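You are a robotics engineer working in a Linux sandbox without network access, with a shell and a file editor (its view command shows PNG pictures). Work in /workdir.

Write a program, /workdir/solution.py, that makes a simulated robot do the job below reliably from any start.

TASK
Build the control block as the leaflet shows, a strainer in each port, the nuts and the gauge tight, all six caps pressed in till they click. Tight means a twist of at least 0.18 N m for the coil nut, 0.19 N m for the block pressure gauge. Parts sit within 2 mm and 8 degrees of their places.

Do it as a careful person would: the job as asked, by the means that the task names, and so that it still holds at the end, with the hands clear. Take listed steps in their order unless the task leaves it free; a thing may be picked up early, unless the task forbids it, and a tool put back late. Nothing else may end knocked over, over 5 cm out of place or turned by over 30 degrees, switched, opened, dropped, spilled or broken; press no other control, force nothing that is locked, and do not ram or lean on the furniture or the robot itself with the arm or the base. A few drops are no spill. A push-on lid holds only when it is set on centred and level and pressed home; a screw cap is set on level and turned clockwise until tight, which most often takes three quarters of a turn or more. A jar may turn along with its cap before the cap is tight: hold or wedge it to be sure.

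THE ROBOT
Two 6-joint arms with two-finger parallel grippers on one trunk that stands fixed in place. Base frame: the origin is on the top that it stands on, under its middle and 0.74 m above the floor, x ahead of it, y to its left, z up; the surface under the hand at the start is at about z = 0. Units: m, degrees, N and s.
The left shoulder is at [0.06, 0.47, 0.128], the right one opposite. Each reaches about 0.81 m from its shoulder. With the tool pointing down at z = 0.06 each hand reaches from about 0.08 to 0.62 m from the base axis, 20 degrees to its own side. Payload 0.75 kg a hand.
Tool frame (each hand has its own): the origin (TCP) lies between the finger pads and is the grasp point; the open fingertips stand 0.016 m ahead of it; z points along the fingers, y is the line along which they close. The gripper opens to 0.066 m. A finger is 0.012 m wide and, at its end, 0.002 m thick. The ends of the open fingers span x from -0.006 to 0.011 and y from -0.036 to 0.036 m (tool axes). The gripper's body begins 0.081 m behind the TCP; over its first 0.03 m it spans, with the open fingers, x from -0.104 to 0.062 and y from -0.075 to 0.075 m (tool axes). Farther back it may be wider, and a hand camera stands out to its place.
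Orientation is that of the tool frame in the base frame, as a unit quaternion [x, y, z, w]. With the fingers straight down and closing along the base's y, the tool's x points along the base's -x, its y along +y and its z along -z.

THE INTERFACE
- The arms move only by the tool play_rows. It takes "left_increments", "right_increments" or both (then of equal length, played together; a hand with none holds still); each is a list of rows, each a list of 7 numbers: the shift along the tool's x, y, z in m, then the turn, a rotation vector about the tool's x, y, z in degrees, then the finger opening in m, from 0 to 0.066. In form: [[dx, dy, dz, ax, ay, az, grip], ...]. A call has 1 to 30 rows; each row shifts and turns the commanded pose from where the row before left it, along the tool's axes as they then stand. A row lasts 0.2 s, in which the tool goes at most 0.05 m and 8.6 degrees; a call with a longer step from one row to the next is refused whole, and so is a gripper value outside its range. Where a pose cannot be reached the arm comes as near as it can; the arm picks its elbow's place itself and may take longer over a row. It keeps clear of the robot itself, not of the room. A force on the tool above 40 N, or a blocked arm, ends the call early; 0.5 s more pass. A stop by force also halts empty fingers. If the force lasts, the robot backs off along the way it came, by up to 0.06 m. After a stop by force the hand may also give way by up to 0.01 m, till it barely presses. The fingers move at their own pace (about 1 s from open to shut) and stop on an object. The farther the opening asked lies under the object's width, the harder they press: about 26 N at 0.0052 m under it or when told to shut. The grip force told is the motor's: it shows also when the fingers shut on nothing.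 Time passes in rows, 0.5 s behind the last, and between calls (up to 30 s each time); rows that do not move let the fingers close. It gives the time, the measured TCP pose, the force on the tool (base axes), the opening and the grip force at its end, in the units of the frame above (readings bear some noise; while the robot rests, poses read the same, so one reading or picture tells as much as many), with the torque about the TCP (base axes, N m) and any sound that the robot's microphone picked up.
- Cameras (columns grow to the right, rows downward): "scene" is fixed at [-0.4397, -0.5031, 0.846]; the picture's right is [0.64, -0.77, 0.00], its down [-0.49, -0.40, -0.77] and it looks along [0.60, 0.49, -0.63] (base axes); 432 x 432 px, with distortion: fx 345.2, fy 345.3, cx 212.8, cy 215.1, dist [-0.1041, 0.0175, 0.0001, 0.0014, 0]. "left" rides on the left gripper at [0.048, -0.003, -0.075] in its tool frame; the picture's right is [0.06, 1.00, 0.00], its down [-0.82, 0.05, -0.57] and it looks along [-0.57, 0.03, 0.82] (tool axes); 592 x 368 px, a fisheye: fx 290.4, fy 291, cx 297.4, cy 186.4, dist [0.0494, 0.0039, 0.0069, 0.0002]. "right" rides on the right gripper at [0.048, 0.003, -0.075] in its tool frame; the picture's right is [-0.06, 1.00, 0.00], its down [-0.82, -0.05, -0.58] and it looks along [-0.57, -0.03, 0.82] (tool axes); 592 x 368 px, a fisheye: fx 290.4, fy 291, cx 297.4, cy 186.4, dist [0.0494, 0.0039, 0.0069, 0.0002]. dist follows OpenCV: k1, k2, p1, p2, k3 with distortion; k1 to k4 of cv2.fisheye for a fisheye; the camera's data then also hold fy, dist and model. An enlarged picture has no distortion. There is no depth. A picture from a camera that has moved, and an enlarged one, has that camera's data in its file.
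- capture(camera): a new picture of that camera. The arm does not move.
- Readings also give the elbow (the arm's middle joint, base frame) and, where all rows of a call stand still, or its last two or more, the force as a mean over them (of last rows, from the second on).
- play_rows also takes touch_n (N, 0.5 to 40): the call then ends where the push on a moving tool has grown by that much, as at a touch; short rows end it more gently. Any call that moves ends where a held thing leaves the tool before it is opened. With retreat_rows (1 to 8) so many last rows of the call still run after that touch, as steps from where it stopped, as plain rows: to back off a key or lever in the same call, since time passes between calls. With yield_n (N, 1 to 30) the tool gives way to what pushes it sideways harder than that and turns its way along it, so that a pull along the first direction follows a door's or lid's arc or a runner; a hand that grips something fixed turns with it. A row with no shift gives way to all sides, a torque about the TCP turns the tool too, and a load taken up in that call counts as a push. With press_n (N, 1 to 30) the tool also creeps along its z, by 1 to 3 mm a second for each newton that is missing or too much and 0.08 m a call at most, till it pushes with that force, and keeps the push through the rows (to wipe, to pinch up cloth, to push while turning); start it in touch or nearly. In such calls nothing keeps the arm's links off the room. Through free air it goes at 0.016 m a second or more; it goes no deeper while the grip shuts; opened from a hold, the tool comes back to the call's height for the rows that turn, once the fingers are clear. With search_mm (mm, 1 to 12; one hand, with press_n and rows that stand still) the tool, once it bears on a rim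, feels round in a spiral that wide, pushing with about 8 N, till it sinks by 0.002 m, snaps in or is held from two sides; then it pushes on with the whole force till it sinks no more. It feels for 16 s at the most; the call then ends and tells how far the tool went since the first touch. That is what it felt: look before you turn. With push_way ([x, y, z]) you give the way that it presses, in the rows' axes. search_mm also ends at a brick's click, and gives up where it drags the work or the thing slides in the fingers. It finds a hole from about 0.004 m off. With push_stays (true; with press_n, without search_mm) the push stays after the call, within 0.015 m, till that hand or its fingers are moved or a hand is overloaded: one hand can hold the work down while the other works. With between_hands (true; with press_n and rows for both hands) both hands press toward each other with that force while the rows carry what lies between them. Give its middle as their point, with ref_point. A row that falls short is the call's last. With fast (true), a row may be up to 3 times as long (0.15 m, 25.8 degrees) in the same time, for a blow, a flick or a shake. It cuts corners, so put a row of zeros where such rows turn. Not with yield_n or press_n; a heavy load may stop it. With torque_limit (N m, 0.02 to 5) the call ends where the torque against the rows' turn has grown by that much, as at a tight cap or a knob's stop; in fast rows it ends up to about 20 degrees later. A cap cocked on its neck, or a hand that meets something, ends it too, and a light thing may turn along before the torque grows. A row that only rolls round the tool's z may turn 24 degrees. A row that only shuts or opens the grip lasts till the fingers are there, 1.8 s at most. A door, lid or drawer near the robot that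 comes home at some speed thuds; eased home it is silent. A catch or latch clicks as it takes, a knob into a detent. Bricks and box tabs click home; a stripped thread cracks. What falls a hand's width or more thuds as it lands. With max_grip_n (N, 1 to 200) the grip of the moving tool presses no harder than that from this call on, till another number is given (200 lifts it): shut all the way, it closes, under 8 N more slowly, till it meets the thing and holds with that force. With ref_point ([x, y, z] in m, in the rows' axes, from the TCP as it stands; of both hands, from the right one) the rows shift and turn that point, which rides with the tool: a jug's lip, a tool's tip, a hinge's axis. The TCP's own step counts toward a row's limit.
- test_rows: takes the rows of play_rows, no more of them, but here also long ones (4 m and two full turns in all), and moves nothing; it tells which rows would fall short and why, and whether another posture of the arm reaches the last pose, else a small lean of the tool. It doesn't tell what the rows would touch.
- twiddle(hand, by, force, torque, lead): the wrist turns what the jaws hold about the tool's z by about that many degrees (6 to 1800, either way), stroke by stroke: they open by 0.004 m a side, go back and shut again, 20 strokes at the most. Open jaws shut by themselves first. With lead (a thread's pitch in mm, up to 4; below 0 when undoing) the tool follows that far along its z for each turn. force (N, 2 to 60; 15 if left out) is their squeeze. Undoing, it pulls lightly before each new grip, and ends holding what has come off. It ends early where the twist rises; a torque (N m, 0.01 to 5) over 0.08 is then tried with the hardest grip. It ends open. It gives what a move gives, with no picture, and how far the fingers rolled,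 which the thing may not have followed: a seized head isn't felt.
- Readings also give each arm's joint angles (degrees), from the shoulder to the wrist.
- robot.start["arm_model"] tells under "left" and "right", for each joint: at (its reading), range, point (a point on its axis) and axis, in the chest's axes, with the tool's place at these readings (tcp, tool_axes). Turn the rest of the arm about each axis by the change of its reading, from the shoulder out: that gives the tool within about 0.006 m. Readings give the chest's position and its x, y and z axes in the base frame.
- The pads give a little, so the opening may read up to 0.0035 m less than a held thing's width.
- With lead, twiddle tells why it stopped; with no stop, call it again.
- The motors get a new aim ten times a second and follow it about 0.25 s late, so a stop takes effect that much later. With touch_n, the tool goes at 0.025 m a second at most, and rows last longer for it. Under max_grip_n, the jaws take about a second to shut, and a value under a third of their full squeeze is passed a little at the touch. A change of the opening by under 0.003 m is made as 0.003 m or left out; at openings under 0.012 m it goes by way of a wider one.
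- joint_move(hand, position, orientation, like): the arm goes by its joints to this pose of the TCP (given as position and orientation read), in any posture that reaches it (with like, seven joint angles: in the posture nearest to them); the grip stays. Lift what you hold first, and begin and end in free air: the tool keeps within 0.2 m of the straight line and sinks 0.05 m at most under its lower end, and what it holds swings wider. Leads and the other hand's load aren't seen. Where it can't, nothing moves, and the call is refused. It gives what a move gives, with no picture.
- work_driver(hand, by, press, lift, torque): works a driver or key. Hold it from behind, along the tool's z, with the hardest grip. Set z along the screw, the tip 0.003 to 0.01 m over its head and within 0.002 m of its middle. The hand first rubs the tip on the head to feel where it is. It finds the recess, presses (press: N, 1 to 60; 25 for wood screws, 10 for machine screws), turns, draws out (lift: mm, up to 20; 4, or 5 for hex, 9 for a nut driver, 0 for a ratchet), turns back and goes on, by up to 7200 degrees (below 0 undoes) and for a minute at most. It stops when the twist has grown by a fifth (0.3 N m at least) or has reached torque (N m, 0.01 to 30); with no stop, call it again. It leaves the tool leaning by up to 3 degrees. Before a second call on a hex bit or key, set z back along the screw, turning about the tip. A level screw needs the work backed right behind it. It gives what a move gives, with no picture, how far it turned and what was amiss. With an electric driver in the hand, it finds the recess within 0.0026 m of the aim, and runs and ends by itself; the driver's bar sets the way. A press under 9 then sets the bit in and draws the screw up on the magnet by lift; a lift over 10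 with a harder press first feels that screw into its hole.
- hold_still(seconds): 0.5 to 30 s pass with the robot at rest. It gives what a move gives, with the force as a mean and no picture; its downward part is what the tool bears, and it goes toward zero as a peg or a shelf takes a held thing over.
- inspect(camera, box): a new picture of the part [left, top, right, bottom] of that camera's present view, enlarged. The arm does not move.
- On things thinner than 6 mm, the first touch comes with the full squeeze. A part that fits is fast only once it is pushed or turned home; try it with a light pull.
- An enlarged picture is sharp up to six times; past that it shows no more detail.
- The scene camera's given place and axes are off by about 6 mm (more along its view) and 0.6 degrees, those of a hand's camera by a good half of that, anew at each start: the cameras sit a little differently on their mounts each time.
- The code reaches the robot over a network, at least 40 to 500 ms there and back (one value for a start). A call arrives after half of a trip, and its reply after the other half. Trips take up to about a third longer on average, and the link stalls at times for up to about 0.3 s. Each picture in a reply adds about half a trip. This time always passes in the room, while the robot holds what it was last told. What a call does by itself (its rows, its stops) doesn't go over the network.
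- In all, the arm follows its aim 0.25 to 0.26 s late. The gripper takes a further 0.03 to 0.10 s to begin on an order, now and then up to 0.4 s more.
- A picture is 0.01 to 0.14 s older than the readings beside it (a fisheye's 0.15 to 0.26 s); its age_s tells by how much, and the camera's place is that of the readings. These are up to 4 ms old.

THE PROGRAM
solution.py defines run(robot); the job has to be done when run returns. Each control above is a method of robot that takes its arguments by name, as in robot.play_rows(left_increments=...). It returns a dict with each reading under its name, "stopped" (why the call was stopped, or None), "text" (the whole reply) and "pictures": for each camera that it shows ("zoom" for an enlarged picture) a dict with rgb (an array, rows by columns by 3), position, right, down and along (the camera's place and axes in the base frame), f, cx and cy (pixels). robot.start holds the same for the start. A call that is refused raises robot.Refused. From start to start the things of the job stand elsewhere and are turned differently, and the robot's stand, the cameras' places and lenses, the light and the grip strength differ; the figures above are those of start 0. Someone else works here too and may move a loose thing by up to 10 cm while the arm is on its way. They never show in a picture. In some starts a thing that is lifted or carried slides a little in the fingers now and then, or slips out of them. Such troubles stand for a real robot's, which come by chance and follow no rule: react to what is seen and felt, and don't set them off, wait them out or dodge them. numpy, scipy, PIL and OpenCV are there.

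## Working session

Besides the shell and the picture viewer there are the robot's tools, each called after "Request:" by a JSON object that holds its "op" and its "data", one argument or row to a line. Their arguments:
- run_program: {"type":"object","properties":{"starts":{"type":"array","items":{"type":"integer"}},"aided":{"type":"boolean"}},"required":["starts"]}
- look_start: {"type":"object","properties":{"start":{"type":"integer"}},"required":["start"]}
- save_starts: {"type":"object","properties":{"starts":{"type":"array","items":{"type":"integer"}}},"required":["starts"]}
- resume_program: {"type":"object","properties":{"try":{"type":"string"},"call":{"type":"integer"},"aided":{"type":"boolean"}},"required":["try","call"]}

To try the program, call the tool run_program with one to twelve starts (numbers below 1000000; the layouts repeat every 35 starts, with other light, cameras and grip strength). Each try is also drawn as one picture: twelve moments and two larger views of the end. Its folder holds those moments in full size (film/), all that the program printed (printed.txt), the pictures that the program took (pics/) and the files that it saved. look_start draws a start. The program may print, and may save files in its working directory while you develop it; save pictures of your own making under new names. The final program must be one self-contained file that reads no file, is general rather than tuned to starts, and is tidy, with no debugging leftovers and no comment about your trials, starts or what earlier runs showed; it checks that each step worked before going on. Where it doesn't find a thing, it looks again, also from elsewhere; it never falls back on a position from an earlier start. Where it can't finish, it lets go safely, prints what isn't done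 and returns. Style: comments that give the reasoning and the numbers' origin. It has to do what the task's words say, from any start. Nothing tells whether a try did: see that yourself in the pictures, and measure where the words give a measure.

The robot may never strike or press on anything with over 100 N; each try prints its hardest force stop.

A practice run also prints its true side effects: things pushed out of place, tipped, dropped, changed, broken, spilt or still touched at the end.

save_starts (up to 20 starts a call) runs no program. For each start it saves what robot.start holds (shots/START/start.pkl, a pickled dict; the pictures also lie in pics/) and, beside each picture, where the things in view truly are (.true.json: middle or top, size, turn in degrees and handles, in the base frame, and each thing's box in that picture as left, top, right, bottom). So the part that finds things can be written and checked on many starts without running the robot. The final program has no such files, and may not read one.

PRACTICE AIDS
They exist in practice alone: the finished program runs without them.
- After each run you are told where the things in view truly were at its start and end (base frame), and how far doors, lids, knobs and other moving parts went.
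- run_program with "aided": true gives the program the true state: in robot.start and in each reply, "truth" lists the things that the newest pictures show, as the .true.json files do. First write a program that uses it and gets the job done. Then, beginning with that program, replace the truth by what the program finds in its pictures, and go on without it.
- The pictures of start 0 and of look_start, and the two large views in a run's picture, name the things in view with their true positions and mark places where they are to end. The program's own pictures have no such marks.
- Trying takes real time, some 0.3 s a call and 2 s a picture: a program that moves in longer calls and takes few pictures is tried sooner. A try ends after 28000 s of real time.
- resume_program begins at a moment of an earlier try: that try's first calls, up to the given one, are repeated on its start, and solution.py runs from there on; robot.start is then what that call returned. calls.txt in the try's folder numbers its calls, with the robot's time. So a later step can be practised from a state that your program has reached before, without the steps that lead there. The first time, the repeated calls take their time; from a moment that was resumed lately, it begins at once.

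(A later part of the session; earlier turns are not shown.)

Request:
{"op": "run_program", "data": {
  "starts": [2,8,10,11,12,13,14,15,16,17,18,19],
  "aided": true
}}

```text
start 2: the program ran to its end; ended at 1709 s after 947 calls; force stops 0; side effects: none; picture: runs/027_start2/film.png
truly, at the start (base frame, m): coil spacer middle [0.081, 0.049, 0.005], turned 117.0 degrees; valve coil middle [0.352, 0.28, 0.022], turned -152.0 degrees; port strainer middle [0.413, 0.119, 0.011], turned -99.0 degrees; coil spacer middle [0.216, 0.096, 0.005], turned 148.0 degrees; valve coil middle [0.252, 0.368, 0.022], turned 60.0 degrees; port strainer middle [0.138, 0.073, 0.011], turned 159.0 degrees; coil spacer middle [0.27, 0.535, 0.005], turned 59.0 degrees; valve coil middle [0.433, 0.523, 0.022], turned 19.0 degrees; port strainer middle [0.447, -0.064, 0.011], turned -7.0 degrees; coil nut middle [0.238, 0.189, 0.007], turned -116.0 degrees; terminal cap middle [0.422, 0.059, 0.01], turned -38.0 degrees; block port cap middle [0.401, -0.089, 0.012], turned -136.0 degrees; coil nut middle [0.264, 0.305, 0.007], turned 172.0 degrees; terminal cap middle [0.225, -0.119, 0.01], turned 1.0 degrees; block port cap middle [0.113, -0.241, 0.012], turned -104.0 degrees; coil nut middle [0.127, 0.279, 0.007], turned 157.0 degrees
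truly, at the end (base frame, m): valve coil middle [0.334, 0.1, 0.096], turned -90.0 degrees; port strainer middle [0.284, 0.132, 0.036], turned 48.0 degrees; coil spacer middle [0.345, 0.165, 0.07], turned -43.0 degrees; valve coil middle [0.334, 0.035, 0.096], turned -90.0 degrees; coil spacer middle [0.345, 0.1, 0.07], turned 38.0 degrees; valve coil middle [0.334, 0.165, 0.096], turned -90.0 degrees; port strainer middle [0.284, 0.002, 0.036], turned -147.0 degrees; coil nut middle [0.345, 0.165, 0.125], turned -109.0 degrees; terminal cap middle [0.314, 0.035, 0.106], turned -109.0 degrees; block port cap middle [0.284, 0.067, 0.061], turned 74.0 degrees; coil nut middle [0.345, 0.035, 0.125], turned -5.0 degrees; terminal cap middle [0.314, 0.166, 0.106], turned -51.0 degrees; block port cap middle [0.284, 0.002, 0.061], turned -115.0 degrees; coil nut middle [0.345, 0.1, 0.125], turned 9.0 degrees; terminal cap middle [0.314, 0.1, 0.106], turned 180.0 degrees; block port cap middle [0.284, 0.132, 0.061], turned 107.0 degrees
1428 terminal cap: stopped in row 4 (left hand): the held thing left the tool; the commanded pose is now the measur
1459 terminal cap: no click was heard
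1484 terminal cap: no click was heard
1510 terminal cap: no click was heard, but it sits at home and gives no further
done [3, 3, 1, 3, 3, 3, 3] setbacks 4 sim 1709 real 1959 cpu 74

start 8: the program ran to its end; ended at 1829 s after 1025 calls; force stops 0; side effects: none; picture: runs/027_start8/film.png
truly, at the start (base frame, m): coil spacer middle [0.29, 0.455, 0.005], turned 7.0 degrees; valve coil middle [0.277, 0.344, 0.022], turned 21.0 degrees; port strainer middle [0.31, -0.412, 0.011], turned 114.0 degrees; coil spacer middle [0.124, 0.31, 0.005], turned 25.0 degrees; valve coil middle [0.392, 0.214, 0.022], turned 140.0 degrees; port strainer middle [0.183, -0.303, 0.011], turned 100.0 degrees; coil spacer middle [0.344, 0.302, 0.005], turned -161.0 degrees; valve coil middle [0.411, 0.433, 0.022], turned -146.0 degrees; port strainer middle [0.131, -0.304, 0.011], turned 79.0 degrees; coil nut middle [0.188, 0.345, 0.007], turned 179.0 degrees; terminal cap middle [0.402, -0.135, 0.01], turned -80.0 degrees; block port cap middle [0.214, -0.454, 0.012], turned 28.0 degrees; coil nut middle [0.485, 0.286, 0.007], turned -116.0 degrees; terminal cap middle [0.284, -0.248, 0.01], turned -96.0 degrees; block port cap middle [0.199, 0.076, 0.012], turned 163.0 degrees; coil nut middle [0.214, 0.237, 0.007], turned 53.0 degrees
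truly, at the end (base frame, m): coil spacer middle [0.345, 0.115, 0.07], turned 127.0 degrees; valve coil middle [0.334, 0.05, 0.096], turned -90.0 degrees; port strainer middle [0.284, 0.082, 0.036], turned 25.0 degrees; coil spacer middle [0.345, -0.015, 0.07], turned -87.0 degrees; valve coil middle [0.334, 0.115, 0.096], turned -90.0 degrees; port strainer middle [0.284, -0.048, 0.036], turned 79.0 degrees; coil spacer middle [0.345, 0.05, 0.07], turned -1.0 degrees; valve coil middle [0.334, -0.015, 0.096], turned -91.0 degrees; port strainer middle [0.284, 0.018, 0.036], turned 44.0 degrees; coil nut middle [0.345, -0.015, 0.125], turned 54.0 degrees; terminal cap middle [0.314, 0.05, 0.106], turned 46.0 degrees; block port cap middle [0.284, 0.017, 0.061], turned -83.0 degrees; coil nut middle [0.345, 0.05, 0.125], turned -179.0 degrees; terminal cap middle [0.314, 0.115, 0.106], turned -15.0 degrees; block port cap middle [0.284, 0.082, 0.061], turned -57.0 degrees; coil nut middle [0.345, 0.115, 0.125], turned -9.0 degrees
235 strainer: the strainer has slid in the fingers
720 spacer: the spacer is not as it was seen before
done [3, 3, 1, 3, 3, 3, 3] setbacks 2 sim 1829 real 2125 cpu 80

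start 10: the program ran to its end; ended at 1582 s after 974 calls; force stops 0; side effects: none; picture: runs/027_start10/film.png
truly, at the start (base frame, m): coil spacer middle [0.084, 0.25, 0.005], turned -91.0 degrees; valve coil middle [0.351, 0.229, 0.022], turned 166.0 degrees; port strainer middle [0.261, -0.388, 0.011], turned -123.0 degrees; coil spacer middle [0.143, 0.021, 0.005], turned 158.0 degrees; valve coil middle [0.44, 0.395, 0.022], turned -85.0 degrees; port strainer middle [-0.002, -0.352, 0.011], turned 57.0 degrees; coil spacer middle [0.401, 0.119, 0.005], turned -120.0 degrees; valve coil middle [0.225, 0.054, 0.022], turned 153.0 degrees; port strainer middle [0.106, -0.35, 0.011], turned 62.0 degrees; coil nut middle [0.38, 0.308, 0.007], turned 42.0 degrees; terminal cap middle [0.541, -0.332, 0.01], turned -169.0 degrees; block port cap middle [0.358, -0.203, 0.012], turned -99.0 degrees; coil nut middle [0.402, 0.051, 0.007], turned 2.0 degrees; terminal cap middle [0.24, -0.058, 0.01], turned -30.0 degrees; block port cap middle [0.241, -0.112, 0.012], turned 53.0 degrees; coil nut middle [0.154, 0.333, 0.007], turned -29.0 degrees
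truly, at the end (base frame, m): coil spacer middle [0.345, 0.065, 0.07], turned 9.0 degrees; valve coil middle [0.333, 0.065, 0.096], turned -90.0 degrees; coil spacer middle [0.345, -0.065, 0.07], turned -161.0 degrees; valve coil middle [0.333, 0.001, 0.096], turned -90.0 degrees; coil spacer middle [0.345, 0.0, 0.07], turned 30.0 degrees; valve coil middle [0.333, -0.066, 0.096], turned -84.0 degrees; coil nut middle [0.345, 0.065, 0.125], turned -150.0 degrees; terminal cap middle [0.313, -0.068, 0.106], turned -16.0 degrees; block port cap middle [0.284, -0.098, 0.061], turned 141.0 degrees; coil nut middle [0.345, -0.065, 0.125], turned 132.0 degrees; terminal cap middle [0.313, 0.065, 0.106], turned 180.0 degrees; block port cap middle [0.284, -0.033, 0.061], turned -127.0 degrees; coil nut middle [0.345, 0.0, 0.125], turned 175.0 degrees; terminal cap middle [0.313, 0.001, 0.106], turned -19.0 degrees; block port cap middle [0.284, 0.032, 0.061], turned -166.0 degrees; block pressure gauge middle [0.345, -0.132, 0.069], turned -130.0 degrees
1001 nut: it is not seen in its place
done [3, 3, 1, 3, 3, 3, 3] setbacks 1 sim 1582 real 1867 cpu 77

start 11: the program ran to its end; ended at 1714 s after 1072 calls; force stops 0; side effects: none; picture: runs/027_start11/film.png
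truly, at the start (base frame, m): coil spacer middle [0.219, -0.013, 0.005], turned -171.0 degrees; valve coil middle [0.408, 0.09, 0.022], turned 175.0 degrees; port strainer middle [0.406, -0.073, 0.011], turned 119.0 degrees; coil spacer middle [0.39, 0.384, 0.005], turned -126.0 degrees; valve coil middle [0.355, 0.268, 0.022], turned -86.0 degrees; port strainer middle [0.121, -0.329, 0.011], turned -141.0 degrees; coil spacer middle [0.369, 0.455, 0.005], turned 76.0 degrees; valve coil middle [0.22, 0.292, 0.022], turned 147.0 degrees; port strainer middle [0.173, 0.075, 0.011], turned -34.0 degrees; coil nut middle [0.287, 0.256, 0.007], turned -61.0 degrees; terminal cap middle [0.438, -0.236, 0.01], turned 118.0 degrees; block port cap middle [0.104, 0.054, 0.012], turned -142.0 degrees; coil nut middle [0.242, 0.13, 0.007], turned 33.0 degrees; terminal cap middle [0.23, -0.226, 0.01], turned -106.0 degrees; block port cap middle [0.212, -0.112, 0.012], turned 175.0 degrees; coil nut middle [0.27, 0.398, 0.007], turned -87.0 degrees
truly, at the end (base frame, m): coil spacer middle [0.346, 0.1, 0.07], turned -161.0 degrees; valve coil middle [0.334, 0.035, 0.096], turned -90.0 degrees; port strainer middle [0.284, 0.002, 0.036], turned 10.0 degrees; coil spacer middle [0.346, 0.165, 0.07], turned -116.0 degrees; valve coil middle [0.334, 0.1, 0.096], turned -90.0 degrees; coil spacer middle [0.345, 0.035, 0.07], turned 94.0 degrees; valve coil middle [0.334, 0.165, 0.096], turned -90.0 degrees; port strainer middle [0.284, 0.132, 0.036], turned -134.0 degrees; coil nut middle [0.345, 0.035, 0.125], turned 28.0 degrees; terminal cap middle [0.314, 0.165, 0.106], turned -138.0 degrees; block port cap middle [0.284, 0.132, 0.061], turned -102.0 degrees; coil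 nut middle [0.345, 0.1, 0.125], turned 58.0 degrees; terminal cap middle [0.314, 0.1, 0.106], turned 8.0 degrees; block port cap middle [0.284, 0.067, 0.061], turned -41.0 degrees; coil nut middle [0.345, 0.165, 0.125], turned 3.0 degrees; terminal cap middle [0.314, 0.035, 0.106], turned -106.0 degrees
466 gauge: the gauge has slid in the fingers
785 coil: stopped in row 5 (left hand): the held thing left the tool; the commanded pose is now the measured one
859 coil: the coil has slid in the fingers
done [3, 3, 1, 3, 3, 3, 3] setbacks 3 sim 1714 real 2036 cpu 94

start 12: the program ran to its end; ended at 1695 s after 930 calls; force stops 0; side effects: none; picture: runs/027_start12/film.png
truly, at the start (base frame, m): coil spacer middle [0.26, 0.384, 0.005], turned 38.0 degrees; valve coil middle [0.073, 0.164, 0.022], turned 84.0 degrees; port strainer middle [0.223, -0.071, 0.011], turned 75.0 degrees; coil spacer middle [0.145, 0.296, 0.005], turned 64.0 degrees; valve coil middle [0.114, 0.053, 0.022], turned -64.0 degrees; port strainer middle [0.199, 0.1, 0.011], turned -66.0 degrees; coil spacer middle [0.238, 0.284, 0.005], turned -92.0 degrees; valve coil middle [0.355, 0.464, 0.022], turned 48.0 degrees; port strainer middle [0.532, -0.298, 0.011], turned -96.0 degrees; coil nut middle [0.321, 0.25, 0.007], turned -143.0 degrees; terminal cap middle [0.184, -0.206, 0.01], turned -180.0 degrees; block port cap middle [0.443, 0.101, 0.012], turned -27.0 degrees; coil nut middle [0.336, 0.303, 0.007], turned 15.0 degrees; terminal cap middle [0.234, -0.218, 0.01], turned 105.0 degrees; block port cap middle [0.139, -0.228, 0.012], turned -109.0 degrees; coil nut middle [0.173, 0.217, 0.007], turned 3.0 degrees
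truly, at the end (base frame, m): coil spacer middle [0.345, 0.099, 0.07], turned -92.0 degrees; valve coil middle [0.334, 0.165, 0.096], turned -90.0 degrees; port strainer middle [0.284, 0.133, 0.036], turned 57.0 degrees; coil spacer middle [0.345, 0.035, 0.07], turned -146.0 degrees; valve coil middle [0.333, 0.1, 0.096], turned -90.0 degrees; port strainer middle [0.284, 0.067, 0.036], turned -52.0 degrees; coil spacer middle [0.345, 0.165, 0.07], turned 18.0 degrees; valve coil middle [0.334, 0.035, 0.096], turned -90.0 degrees; coil nut middle [0.345, 0.1, 0.125], turned -27.0 degrees; terminal cap middle [0.314, 0.035, 0.106], turned 10.0 degrees; block port cap middle [0.284, 0.067, 0.061], turned 33.0 degrees; coil nut middle [0.345, 0.165, 0.125], turned -178.0 degrees; terminal cap middle [0.313, 0.1, 0.106], turned 13.0 degrees; block port cap middle [0.284, 0.002, 0.061], turned -89.0 degrees; coil nut middle [0.345, 0.035, 0.125], turned -100.0 degrees; terminal cap middle [0.314, 0.165, 0.107], turned 171.0 degrees
652 spacer: the fingers did not shut on the spacer as they should
done [3, 3, 1, 3, 3, 3, 3] setbacks 1 sim 1694 real 1969 cpu 71

start 13: the program ran to its end; ended at 1653 s after 974 calls; force stops 0; side effects: none; picture: runs/027_start13/film.png
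truly, at the start (base frame, m): coil spacer middle [0.139, 0.102, 0.005], turned -82.0 degrees; valve coil middle [0.147, 0.255, 0.022], turned -74.0 degrees; port strainer middle [0.122, -0.126, 0.011], turned -20.0 degrees; coil spacer middle [0.051, 0.323, 0.005], turned -61.0 degrees; valve coil middle [0.306, 0.296, 0.022], turned 117.0 degrees; port strainer middle [0.4, 0.098, 0.011], turned -122.0 degrees; coil spacer middle [0.452, 0.441, 0.005], turned 164.0 degrees; valve coil middle [0.137, 0.332, 0.022], turned 165.0 degrees; port strainer middle [0.228, -0.398, 0.011], turned -51.0 degrees; coil nut middle [0.273, 0.43, 0.007], turned 5.0 degrees; terminal cap middle [0.195, -0.146, 0.009], turned -172.0 degrees; block port cap middle [0.191, -0.069, 0.012], turned 97.0 degrees; coil nut middle [0.374, 0.205, 0.007], turned -99.0 degrees; terminal cap middle [0.177, -0.02, 0.01], turned 20.0 degrees; block port cap middle [0.384, 0.006, 0.012], turned -167.0 degrees; coil nut middle [0.016, 0.144, 0.007], turned 169.0 degrees
truly, at the end (base frame, m): coil spacer middle [0.296, 0.05, 0.07], turned 120.0 degrees; valve coil middle [0.284, 0.115, 0.096], turned -90.0 degrees; port strainer middle [0.234, 0.017, 0.036], turned 13.0 degrees; coil spacer middle [0.295, -0.015, 0.07], turned -160.0 degrees; valve coil middle [0.284, 0.05, 0.096], turned -90.0 degrees; port strainer middle [0.234, 0.082, 0.036], turned 104.0 degrees; valve coil middle [0.283, -0.016, 0.096], turned -84.0 degrees; coil nut middle [0.295, -0.015, 0.125], turned 33.0 degrees; terminal cap middle [0.263, -0.018, 0.106], turned -26.0 degrees; block port cap middle [0.234, 0.017, 0.061], turned 158.0 degrees; coil nut middle [0.295, 0.115, 0.125], turned 97.0 degrees; terminal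 cap middle [0.264, 0.115, 0.106], turned -176.0 degrees; block port cap middle [0.234, 0.082, 0.061], turned -24.0 degrees; coil nut middle [0.295, 0.05, 0.125], turned -63.0 degrees; terminal cap middle [0.264, 0.05, 0.106], turned -39.0 degrees; block port cap middle [0.234, -0.048, 0.061], turned -173.0 degrees
231 strainer: the strainer has slid in the fingers
334 port cap: the fingers did not shut on the port cap as they should
done [3, 3, 1, 3, 3, 3, 3] setbacks 2 sim 1653 real 2032 cpu 80

start 14: the program ran to its end; ended at 1769 s after 1008 calls; force stops 0; side effects: none; picture: runs/027_start14/film.png
truly, at the start (base frame, m): coil spacer middle [0.12, 0.011, 0.005], turned 141.0 degrees; valve coil middle [0.512, 0.344, 0.022], turned -110.0 degrees; port strainer middle [0.034, -0.097, 0.011], turned 156.0 degrees; coil spacer middle [0.169, 0.219, 0.005], turned 74.0 degrees; valve coil middle [0.341, 0.242, 0.022], turned 82.0 degrees; port strainer middle [0.213, -0.105, 0.011], turned 103.0 degrees; coil spacer middle [0.38, 0.44, 0.005], turned 153.0 degrees; valve coil middle [0.364, 0.342, 0.022], turned -142.0 degrees; port strainer middle [0.209, -0.071, 0.011], turned 9.0 degrees; coil nut middle [0.243, 0.205, 0.007], turned 132.0 degrees; terminal cap middle [0.428, 0.138, 0.01], turned 73.0 degrees; block port cap middle [0.17, 0.1, 0.012], turned 20.0 degrees; coil nut middle [0.285, 0.328, 0.007], turned 67.0 degrees; terminal cap middle [0.268, -0.231, 0.01], turned 35.0 degrees; block port cap middle [0.102, -0.206, 0.012], turned 16.0 degrees; coil nut middle [0.042, 0.213, 0.007], turned -123.0 degrees
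truly, at the end (base frame, m): coil spacer middle [0.345, -0.016, 0.07], turned 12.0 degrees; valve coil middle [0.333, -0.015, 0.096], turned -91.0 degrees; port strainer middle [0.284, -0.048, 0.036], turned -176.0 degrees; coil spacer middle [0.345, 0.115, 0.07], turned -15.0 degrees; valve coil middle [0.334, 0.05, 0.096], turned -90.0 degrees; port strainer middle [0.284, 0.018, 0.036], turned -176.0 degrees; coil spacer middle [0.345, 0.05, 0.07], turned -166.0 degrees; valve coil middle [0.333, 0.115, 0.096], turned -90.0 degrees; port strainer middle [0.284, 0.083, 0.036], turned -100.0 degrees; coil nut middle [0.345, -0.015, 0.125], turned 132.0 degrees; terminal cap middle [0.313, 0.115, 0.106], turned -5.0 degrees; block port cap middle [0.284, 0.082, 0.061], turned 1.0 degrees; coil nut middle [0.345, 0.115, 0.125], turned 105.0 degrees; terminal cap middle [0.313, -0.014, 0.106], turned -155.0 degrees; block port cap middle [0.284, -0.048, 0.061], turned 7.0 degrees; coil nut middle [0.345, 0.05, 0.125], turned -81.0 degrees
272 strainer: the strainer has slid in the fingers
281 strainer: the strainer has slid in the fingers
464 gauge: stopped in row 7 (right hand): the held thing left the tool; the commanded pose is now the measured one
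793 coil: the coil has slid in the fingers
done [3, 3, 1, 3, 3, 3, 3] setbacks 5 sim 1769 real 2122 cpu 85

start 15: the program ran to its end; ended at 1614 s after 988 calls; force stops 0; side effects: none; picture: runs/027_start15/film.png
truly, at the start (base frame, m): coil spacer middle [0.084, 0.236, 0.005], turned 27.0 degrees; valve coil middle [0.303, 0.389, 0.022], turned 34.0 degrees; port strainer middle [0.139, -0.319, 0.011], turned 179.0 degrees; coil spacer middle [0.424, 0.14, 0.005], turned 2.0 degrees; valve coil middle [0.46, 0.386, 0.022], turned 136.0 degrees; port strainer middle [0.242, 0.003, 0.011], turned -88.0 degrees; coil spacer middle [0.484, 0.514, 0.005], turned -158.0 degrees; valve coil middle [0.218, 0.544, 0.022], turned -73.0 degrees; port strainer middle [0.195, -0.245, 0.011], turned 0.0 degrees; coil nut middle [0.423, 0.302, 0.007], turned -49.0 degrees; terminal cap middle [0.197, 0.058, 0.01], turned -76.0 degrees; block port cap middle [0.404, -0.074, 0.012], turned 154.0 degrees; coil nut middle [0.32, 0.318, 0.007], turned -20.0 degrees; terminal cap middle [0.075, 0.016, 0.01], turned 161.0 degrees; block port cap middle [0.448, -0.187, 0.012], turned -37.0 degrees; coil nut middle [0.259, 0.459, 0.007], turned 178.0 degrees
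truly, at the end (base frame, m): coil spacer middle [0.345, 0.035, 0.07], turned 137.0 degrees; valve coil middle [0.334, 0.1, 0.096], turned -90.0 degrees; coil spacer middle [0.345, 0.165, 0.07], turned 132.0 degrees; valve coil middle [0.334, 0.165, 0.096], turned -90.0 degrees; port strainer middle [0.284, 0.133, 0.036], turned -23.0 degrees; valve coil middle [0.333, 0.035, 0.096], turned -90.0 degrees; coil nut middle [0.345, 0.035, 0.125], turned -10.0 degrees; terminal cap middle [0.314, 0.1, 0.106], turned 19.0 degrees; block port cap middle [0.284, 0.067, 0.061], turned 44.0 degrees; coil nut middle [0.345, 0.165, 0.125], turned 30.0 degrees; terminal cap middle [0.314, 0.165, 0.106], turned -49.0 degrees; block port cap middle [0.284, 0.002, 0.061], turned 143.0 degrees; coil nut middle [0.345, 0.1, 0.125], turned -115.0 degrees; terminal cap middle [0.313, 0.035, 0.106], turned -3.0 degrees; block port cap middle [0.284, 0.132, 0.061], turned -50.0 degrees; block pressure gauge middle [0.345, -0.032, 0.069], turned 125.0 degrees
419 port cap: the port cap is not as it was seen before
done [3, 3, 1, 3, 3, 3, 3] setbacks 1 sim 1614 real 1921 cpu 70

start 16: the program ran to its end; ended at 1728 s after 1064 calls; force stops 0; side effects: none; picture: runs/027_start16/film.png
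truly, at the start (base frame, m): coil spacer middle [0.217, -0.057, 0.005], turned -59.0 degrees; valve coil middle [0.171, 0.115, 0.022], turned -126.0 degrees; port strainer middle [0.412, -0.074, 0.011], turned -117.0 degrees; coil spacer middle [0.301, 0.199, 0.005], turned 34.0 degrees; valve coil middle [0.207, 0.28, 0.022], turned -48.0 degrees; port strainer middle [0.295, -0.199, 0.011], turned -122.0 degrees; coil spacer middle [0.494, 0.279, 0.005], turned 161.0 degrees; valve coil middle [0.383, 0.205, 0.022], turned 85.0 degrees; port strainer middle [0.159, -0.323, 0.011], turned 70.0 degrees; coil nut middle [0.422, 0.033, 0.007], turned -136.0 degrees; terminal cap middle [0.276, -0.423, 0.01], turned 8.0 degrees; block port cap middle [0.283, -0.377, 0.012], turned -17.0 degrees; coil nut middle [0.175, 0.187, 0.007], turned 11.0 degrees; terminal cap middle [0.227, -0.477, 0.01], turned -17.0 degrees; block port cap middle [0.561, -0.362, 0.012], turned 75.0 degrees; coil nut middle [0.289, 0.37, 0.007], turned -154.0 degrees
truly, at the end (base frame, m): coil spacer middle [0.345, -0.065, 0.07], turned 121.0 degrees; valve coil middle [0.333, -0.065, 0.096], turned -90.0 degrees; port strainer middle [0.284, -0.098, 0.036], turned 79.0 degrees; coil spacer middle [0.345, 0.0, 0.07], turned 4.0 degrees; valve coil middle [0.333, 0.065, 0.096], turned -90.0 degrees; coil spacer middle [0.345, 0.065, 0.07], turned -144.0 degrees; valve coil middle [0.333, 0.0, 0.096], turned -90.0 degrees; coil nut middle [0.345, -0.065, 0.125], turned -58.0 degrees; terminal cap middle [0.313, -0.065, 0.106], turned 141.0 degrees; block port cap middle [0.284, -0.097, 0.061], turned -77.0 degrees; coil nut middle [0.345, 0.0, 0.125], turned 119.0 degrees; terminal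 cap middle [0.313, 0.0, 0.106], turned -27.0 degrees; block port cap middle [0.284, -0.033, 0.061], turned 110.0 degrees; coil nut middle [0.345, 0.065, 0.125], turned -135.0 degrees; terminal cap middle [0.313, 0.065, 0.106], turned -141.0 degrees; block port cap middle [0.284, 0.033, 0.061], turned -21.0 degrees
682 coil: the coil is not as it was seen before
782 coil: stopped in row 6 (right hand): the held thing left the tool; the commanded pose is now the measured one
done [3, 3, 1, 3, 3, 3, 3] setbacks 2 sim 1728 real 2085 cpu 91

start 17: the program ran to its end; ended at 1821 s after 943 calls; force stops 0; side effects: none; picture: runs/027_start17/film.png
truly, at the start (base frame, m): coil spacer middle [0.213, 0.261, 0.005], turned 68.0 degrees; valve coil middle [0.333, 0.378, 0.022], turned -41.0 degrees; port strainer middle [0.237, 0.151, 0.011], turned 85.0 degrees; coil spacer middle [0.313, 0.536, 0.005], turned 106.0 degrees; valve coil middle [0.417, 0.281, 0.022], turned -110.0 degrees; port strainer middle [0.212, -0.243, 0.011], turned -20.0 degrees; coil spacer middle [0.511, 0.459, 0.005], turned -65.0 degrees; valve coil middle [0.267, 0.458, 0.022], turned 87.0 degrees; port strainer middle [0.235, 0.081, 0.011], turned -53.0 degrees; coil nut middle [0.097, 0.049, 0.007], turned -125.0 degrees; terminal cap middle [0.1, -0.005, 0.01], turned 5.0 degrees; block port cap middle [0.436, 0.107, 0.012], turned -180.0 degrees; coil nut middle [0.145, 0.248, 0.007], turned -149.0 degrees; terminal cap middle [0.259, -0.125, 0.01], turned 57.0 degrees; block port cap middle [0.167, -0.034, 0.012], turned 27.0 degrees; coil nut middle [0.284, 0.309, 0.007], turned -103.0 degrees
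truly, at the end (base frame, m): coil spacer middle [0.345, 0.1, 0.07], turned -152.0 degrees; valve coil middle [0.334, 0.165, 0.096], turned -90.0 degrees; port strainer middle [0.284, 0.132, 0.036], turned 74.0 degrees; coil spacer middle [0.345, 0.165, 0.07], turned -90.0 degrees; valve coil middle [0.334, 0.035, 0.096], turned -89.0 degrees; port strainer middle [0.284, 0.002, 0.036], turned -167.0 degrees; coil spacer middle [0.345, 0.035, 0.07], turned 135.0 degrees; valve coil middle [0.334, 0.1, 0.096], turned -90.0 degrees; port strainer middle [0.284, 0.068, 0.036], turned 50.0 degrees; coil nut middle [0.345, 0.035, 0.125], turned 83.0 degrees; terminal cap middle [0.314, 0.165, 0.106], turned -174.0 degrees; block port cap middle [0.284, 0.068, 0.061], turned -139.0 degrees; coil nut middle [0.345, 0.1, 0.125], turned -122.0 degrees; terminal cap middle [0.314, 0.1, 0.106], turned 15.0 degrees; block port cap middle [0.284, 0.133, 0.061], turned -124.0 degrees; coil nut middle [0.345, 0.165, 0.125], turned -135.0 degrees
249 strainer: the strainer is not as it was seen before
done [3, 3, 1, 3, 3, 3, 3] setbacks 1 sim 1821 real 2131 cpu 81

start 18: the program ran to its end; ended at 1660 s after 1004 calls; force stops 0; side effects: none; picture: runs/027_start18/film.png
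truly, at the start (base frame, m): coil spacer middle [0.266, 0.245, 0.005], turned -66.0 degrees; valve coil middle [0.188, 0.098, 0.022], turned -38.0 degrees; port strainer middle [0.44, 0.045, 0.011], turned 64.0 degrees; coil spacer middle [0.455, 0.45, 0.005], turned -117.0 degrees; valve coil middle [0.246, 0.359, 0.022], turned -18.0 degrees; port strainer middle [0.427, 0.087, 0.011], turned -23.0 degrees; coil spacer middle [0.443, 0.209, 0.005], turned -158.0 degrees; valve coil middle [0.361, 0.487, 0.022], turned -102.0 degrees; port strainer middle [0.03, -0.123, 0.011], turned 149.0 degrees; coil nut middle [0.359, 0.222, 0.007], turned 106.0 degrees; terminal cap middle [0.406, -0.105, 0.01], turned 167.0 degrees; block port cap middle [0.234, -0.331, 0.012], turned -113.0 degrees; coil nut middle [0.39, 0.312, 0.007], turned 0.0 degrees; terminal cap middle [0.433, -0.219, 0.01], turned 140.0 degrees; block port cap middle [0.137, -0.013, 0.012], turned -83.0 degrees; coil nut middle [0.314, 0.363, 0.007], turned 172.0 degrees
truly, at the end (base frame, m): coil spacer middle [0.346, 0.115, 0.07], turned 94.0 degrees; valve coil middle [0.333, -0.014, 0.096], turned -90.0 degrees; port strainer middle [0.284, 0.017, 0.036], turned 51.0 degrees; coil spacer middle [0.345, 0.05, 0.07], turned -97.0 degrees; valve coil middle [0.334, 0.05, 0.096], turned -90.0 degrees; port strainer middle [0.284, 0.083, 0.036], turned -145.0 degrees; valve coil middle [0.334, 0.115, 0.096], turned -90.0 degrees; coil nut middle [0.345, 0.05, 0.125], turned -94.0 degrees; terminal cap middle [0.314, 0.115, 0.106], turned -3.0 degrees; block port cap middle [0.284, 0.018, 0.061], turned 57.0 degrees; coil nut middle [0.345, -0.015, 0.125], turned -30.0 degrees; terminal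 cap middle [0.314, 0.05, 0.106], turned -27.0 degrees; block port cap middle [0.284, 0.082, 0.061], turned 27.0 degrees; coil nut middle [0.345, 0.115, 0.125], turned -1.0 degrees; terminal cap middle [0.313, -0.014, 0.106], turned -13.0 degrees; block port cap middle [0.284, -0.048, 0.061], turned 96.0 degrees
237 strainer: the strainer has slid in the fingers
244 strainer: the strainer has slid in the fingers
284 strainer: the strainer has slid in the fingers
691 spacer: the fingers did not shut on the spacer as they should
done [3, 3, 1, 3, 3, 3, 3] setbacks 5 sim 1660 real 1994 cpu 81

start 19: the program ran to its end; ended at 2673 s after 1400 calls; force stops 0; side effects: none; picture: runs/027_start19/film.png
truly, at the start (base frame, m): coil spacer middle [0.337, 0.164, 0.005], turned 38.0 degrees; valve coil middle [0.424, -0.016, 0.022], turned 1.0 degrees; port strainer middle [0.306, -0.351, 0.011], turned 99.0 degrees; coil spacer middle [0.449, 0.187, 0.005], turned 73.0 degrees; valve coil middle [0.304, 0.251, 0.022], turned 146.0 degrees; port strainer middle [0.526, -0.398, 0.011], turned 14.0 degrees; valve coil middle [0.22, 0.449, 0.022], turned 16.0 degrees; port strainer middle [0.131, -0.224, 0.011], turned -17.0 degrees; coil nut middle [0.437, 0.106, 0.007], turned -39.0 degrees; terminal cap middle [0.198, -0.025, 0.01], turned -31.0 degrees; block port cap middle [0.075, -0.214, 0.012], turned 122.0 degrees; coil nut middle [0.224, 0.335, 0.007], turned -1.0 degrees; terminal cap middle [0.229, -0.096, 0.01], turned -5.0 degrees; block port cap middle [0.138, -0.039, 0.012], turned 103.0 degrees; coil nut middle [0.074, 0.053, 0.007], turned 94.0 degrees; terminal cap middle [0.453, -0.291, 0.01], turned -63.0 degrees
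truly, at the end (base frame, m): coil spacer middle [0.345, 0.0, 0.07], turned 119.0 degrees; valve coil middle [0.333, -0.065, 0.096], turned -89.0 degrees; port strainer middle [0.284, 0.033, 0.036], turned -169.0 degrees; coil spacer middle [0.345, -0.065, 0.07], turned 32.0 degrees; valve coil middle [0.333, 0.0, 0.096], turned -90.0 degrees; port strainer middle [0.284, -0.033, 0.036], turned 75.0 degrees; valve coil middle [0.333, 0.065, 0.096], turned -90.0 degrees; port strainer middle [0.284, -0.097, 0.036], turned 56.0 degrees; coil nut middle [0.345, 0.065, 0.125], turned 122.0 degrees; terminal cap middle [0.313, 0.065, 0.106], turned 94.0 degrees; block port cap middle [0.284, -0.098, 0.061], turned 33.0 degrees; coil nut middle [0.345, 0.0, 0.125], turned -3.0 degrees; terminal cap middle [0.313, 0.0, 0.106], turned 167.0 degrees; block port cap middle [0.284, 0.032, 0.061], turned 132.0 degrees; coil nut middle [0.345, -0.065, 0.125], turned -45.0 degrees; terminal cap middle [0.313, -0.065, 0.106], turned 86.0 degrees
283 strainer: it is not seen in its place
617 strainer: one is nowhere to be seen
1279 coil: stopped in row 8 (left hand): the held thing left the tool; the commanded pose is now the measured one
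1396 coil: stopped in row 5 (left hand): the held thing left the tool; the commanded pose is now the measured one
done [3, 3, 1, 3, 3, 3, 3] setbacks 6 sim 2673 real 2917 cpu 177
```

```bash
cd /workdir; cp -r dev/src dev/src_v4; g(){ grep -v "REFUSED\|out of reach\|^$\| ck" runs/027_start$1/log.txt | awk -v a=$2 -v b=$3 '$1>=a && $1<=b' | cut -c1-170; echo; }; g 2 1400 1515; g 10 985 1012
```

```text
1402 grasp [0.1 -0.5 0.1] 2 [-0.1 -0.2 -0.4] 2 w17.5/19.0
1405 exam#113 52/0.83 [-1.5 -0.7 -3.1 -0.1 0.1 0.1] n0
1405 TO seat [315.0 163.0] lean20
1412 exam#114 45/0.75 [1.0 0.9 -0.5 -0.1 -0.1 0.0] n0
1416 lower [-0.1 0.6 -0.1] 2 0.2°
1418 peck [-0.8 -0.3 -0.2] [-0.3 -0.0 -4.2]
1419 down [0.1 -0.0 0.1] 0.1
1421 push 10 [0.3 0.3 -0.3] [-0.0, -0.0, 0.1, 0.2, -0.1, -0.1] [1.5, -2.7, 13.8] 
1422 !! heard: snap
1422 push 16 [0.1 0.4 -0.9] [-0.0, 0.1, 0.1, 0.2, -0.0, -0.1] [2.3, -4.4, 18.9] ['heard: snap']
1428 !! stopped in row 4 (left): the held thing left the tool
1428 PRINT terminal cap: stopped in row 4 (left hand): the held thing left the tool; the commanded pose is now the measured one
1433 seat#115 94/0.94 [0.1 0.0 -1.7 0.0 -0.0 0.0]
1433 FINISH terminal cap
1442 touch [0.7 -0.3 26.3]
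1444 push 16 [0.1 0.0 -0.0] [0.0, -0.1, 0.2, 0.0, -0.2, -0.0] [2.5, -3.6, 22.4] 
1446 push 22 [0.0 0.1 0.0] [0.0, -0.2, 0.2, 0.0, -0.3, 0.0] [4.4, -5.3, 29.4] 
1448 push 27 [0.0 0.1 0.0] [0.0, -0.2, 0.2, 0.0, -0.3, 0.0] [2.2, -3.2, 32.1] 
1449 push 30 [0.0 0.2 0.0] [0.0, -0.2, 0.2, 0.0, -0.3, 0.0] [0.7, -0.1, 32.0] 
1459 seat#116 97/0.97 [0.0 0.1 -1.7 -0.0 0.0 0.0]
1459 PRINT terminal cap: no click was heard
1459 FINISH terminal cap
1468 touch [0.8 0.3 26.3]
1470 push 16 [0.1 0.1 0.0] [-0.0, -0.1, 0.1, 0.1, -0.2, -0.0] [-1.5, 0.3, 20.1] 
1472 push 22 [0.1 0.1 0.0] [-0.0, -0.1, 0.1, 0.1, -0.2, -0.0] [0.7, -3.1, 29.4] 
1474 push 27 [0.1 0.2 0.0] [-0.0, -0.1, 0.2, 0.1, -0.2, 0.0] [1.7, -3.4, 31.3] 
1475 push 30 [0.1 0.2 0.0] [-0.0, -0.1, 0.2, 0.1, -0.2, 0.0] [0.7, -1.4, 32.2] 
1484 seat#117 95/0.95 [0.3 -0.1 -2.0 0.0 -0.0 0.0]
1484 PRINT terminal cap: no click was heard
1484 FINISH terminal cap
1494 touch [0.0 0.1 26.3]
1496 push 16 [0.1 0.1 -0.0] [-0.0, -0.0, 0.1, 0.1, -0.1, -0.0] [2.9, -3.7, 21.9] 
1498 push 22 [0.0 0.2 0.0] [-0.0, -0.1, 0.1, 0.1, -0.1, -0.0] [2.1, -1.9, 25.7] 
1499 push 27 [0.1 0.2 0.0] [-0.0, -0.1, 0.1, 0.1, -0.1, -0.0] [-2.3, 1.4, 30.3] 
1500 push 30 [0.1 0.2 0.0] [-0.0, -0.1, 0.1, 0.1, -0.1, -0.0] [0.4, -0.8, 33.5] 
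1510 seat#118 97/0.96 [0.2 0.0 -1.8 -0.0 0.0 0.0]
1510 PRINT terminal cap: no click was heard, but it sits at home and gives no further
1510 PICK terminal cap 2 right [212.7 23.1 9.5] rest1 lean40 w19 e14

 990 exam#103 56/0.64 [-0.4 -1.2 0.3 -0.6 0.9 -0.2] n3
 996 lower [0.3 -0.2 -1.9] 3 0.2°
 997 peck [-0.4 0.0 1.6] [-0.1 -0.3 -4.0]
 999 down [-0.2 -0.3 5.1] 0.1
1001 seat#104 86/0.64 [0.1 0.0 6.5 -0.0 -0.0 -0.0]
1001 PRINT nut: it is not seen in its place
1007 seat#105 85/0.62 [-0.8 1.0 5.9 -0.0 0.0 -0.0]
1007 FINISH nut
```

```bash
cd /workdir; g(){ grep -v "REFUSED\|out of reach\|^$\| ck\| aim" runs/027_start$1/log.txt | awk -v a=$2 -v b=$3 '$1>=a && $1<=b' | cut -c1-150; echo; }; g 19 255 960 | head -60; grep -c CRASH runs/027_*/log.txt | tr '\n' ' '
```

```text
 257 grasp [-0.3 0.1 3.0] 3 [0.2 0.4 0.6] 1 w12.7/13.8
 259 exam#42 37/0.62 [-4.6 0.2 3.3 0.1 8.3 -0.0] n3
 259 TO seat [288.5 -97.8] lean8
 263 exam#43 35/0.58 [0.8 -0.1 0.3 0.0 -0.6 0.0] n3
 268 lower [-0.2 -0.5 0.4] 2 0.1°
 271 peck [-0.4 0.4 0.0] [-0.7 -0.1 -3.6] [-0.5 0.0 -4.1]
 273 down [2.6 0.9 25.1] 7.1
 274 push 5 [0.1 0.1 -0.0] [-0.0, -0.0, 0.0, -0.0, -0.1, -0.0] [-2.2, -2.4, 7.8] 
 276 push 10 [0.2 0.0 -0.1] [-0.0, 0.0, 0.0, -0.0, -0.1, -0.0] [0.6, -0.4, 13.5] 
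 283 seat#44 6/0.15 [-0.0 -0.5 -0.3 -0.0 0.0 0.0]
 283 PRINT strainer: it is not seen in its place
 288 seat#45 3/0.06 [-0.1 -0.3 -0.5 -0.0 -0.0 -0.0]
 291 seat#46 2/0.05 [-0.6 0.1 0.2 -0.0 -0.0 -0.0]
 295 seat#47 11/0.23 [0.1 -0.5 -0.6 0.0 0.0 0.0]
 298 seat#48 10/0.23 [-0.4 -0.5 -0.5 -0.0 -0.0 -0.0]
 302 study strainer [202.3 -23.4 5.5]
 322 perched [202.6 -25.1 8.5] 0.40 None None
 322 study strainer [234.8 -95.9 5.5]
 338 perched [234.1 -96.6 8.2] 0.41 None None
 338 study strainer [291.2 -101.6 63.5]
 374 perched [274.7 -91.3 101.2] 0.70 None None
 399 study strainer [460.3 -293.1 5.8]
 414 perched [458.2 -289.8 8.4] 0.39 None None
 495 study strainer [599.2 591.6 5.5]
 617 PRINT strainer: one is nowhere to be seen
 622 seat#109 3/0.07 [-0.6 0.1 -0.7 0.0 -0.0 -0.0]
 626 seat#110 2/0.05 [-0.7 -0.0 -0.2 0.0 -0.0 -0.0]
 629 seat#111 10/0.21 [-0.0 -0.4 -0.4 0.0 0.0 -0.0]
 632 seat#112 12/0.27 [-0.6 0.4 -0.5 -0.0 -0.0 0.0]
 636 study strainer [202.6 -23.8 5.6]
 655 perched [202.3 -24.9 9.0] 0.38 None None
 655 study strainer [234.4 -96.4 5.6]
 675 perched [233.8 -96.7 8.6] 0.43 None None
 680 study strainer [459.5 -290.3 5.6]
 698 perched [458.3 -289.7 8.8] 0.39 None None
 716 study strainer [291.3 -101.6 63.3]
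 729 perched [292.0 -100.0 60.8] 0.88 [291.7 -100.3 61.5] 0.81
 729 PICK strainer 2 right [291.7 -100.3 61.5] rest-1 lean36 w14 e10
 735 confirm#131 95/0.74 [0.4 -0.1 1.2 -0.3 -0.3 0.0] 
 744 grasp [-0.6 0.1 0.2] 1 [-0.2 0.4 0.5] 2 w12.5/13.8
 747 exam#132 49/0.68 [-1.8 0.2 3.8 0.4 0.4 -0.2] n0
 747 TO seat [288.5 -97.8] lean20
 752 exam#133 47/0.64 [1.2 -0.9 0.6 0.1 -0.3 -0.0] n3
 761 lower [0.2 0.6 0.4] 4 0.2°
 763 peck [0.1 -0.7 -1.6] [-0.1 -1.0 -4.1]
 765 down [-0.3 -1.0 16.8] -1.2
 770 seat#134 19/0.58 [0.1 -0.1 -0.4 0.0 0.0 0.0]
 770 FINISH strainer
 770 PICK strainer 1 right [530.7 -397.6 11.0] rest0 lean0 w14 e2
 774 confirm#135 110/0.90 [-0.1 0.5 1.8 0.0 0.0 -0.0] new
 784 grasp [-0.4 0.5 -0.0] 1 [-0.4 0.6 -0.6] 2 w12.5/13.8
 787 exam#136 37/0.62 [-5.1 0.4 2.6 0.1 6.9 -0.0] n3
 787 TO seat [288.4 -32.8] lean7
 792 exam#137 41/0.67 [0.9 -0.9 -1.1 0.1 -0.7 0.1] n0
 796 lower [0.4 -0.1 0.4] 1 0.1°
 799 peck [0.3 0.6 -0.6] [-0.0 0.7 -2.0] [0.4 0.7 -4.0]
 800 down [1.5 1.3 19.0] 1.0
 805 seat#138 28/0.70 [-0.2 -0.4 -0.0 0.0 -0.0 -0.0]
 805 FINISH strainer
 805 PICK strainer 0 right [311.1 -351.1 11.0] rest0 lean0 w14 e2
runs/027_start10/log.txt:0 runs/027_start11/log.txt:0 runs/027_start12/log.txt:0 runs/027_start13/log.txt:0 runs/027_start14/log.txt:0 runs/027_start15/log.txt:0 runs/027_start16/log.txt:0 runs/027_start17/log.txt:0 runs/027_start18/log.txt:0 runs/027_start19/log.txt:0 runs/027_start2/log.txt:0 runs/027_start8/log.txt:0 
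```

```bash
cd /workdir; ls; ls dev dev/src; wc -l dev/src/*; ls runs | tail -20
```

```text
dev
pics
runs
shots
solution.py
start0
tmp
dev:
__pycache__
ba0.py
ba1.py
build.py
e1.py
e2.py
ed.py
fitter.py
geo.py
h.py
hooks.py
k1.py
k2.py
kin.py
lib.py
lib_v1.py
lint.py
o.py
src
src_v1
src_v2
src_v3
src_v4
t1.py
t10.py
t11.py
t12.py
t13.py
t14.py
t15.py
t16.py
t17.py
t18.py
t19.py
t2.py
t20.py
t21.py
t22.py
t3.py
t30.py
t31.py
t32.py
t33.py
t34.py
t35.py
t36.py
t4.py
t5.py
t6.py
t7.py
t8.py
t9.py
vis0.py
x.py
x_drop.py

dev/src:
10_geom.py
20_vision.py
25_parts.py
30_arm.py
40_room.py
50_detect.py
60_bench.py
70_plan.py
80_skills.py
90_run.py
   148 dev/src/10_geom.py
   310 dev/src/20_vision.py
   141 dev/src/25_parts.py
   225 dev/src/30_arm.py
   154 dev/src/40_room.py
   251 dev/src/50_detect.py
   335 dev/src/60_bench.py
   173 dev/src/70_plan.py
   266 dev/src/80_skills.py
   177 dev/src/90_run.py
  2180 total
026_start12
026_start13
026_start14
026_start15
026_start16
026_start3
026_start8
026_start9
027_start10
027_start11
027_start12
027_start13
027_start14
027_start15
027_start16
027_start17
027_start18
027_start19
027_start2
027_start8
```

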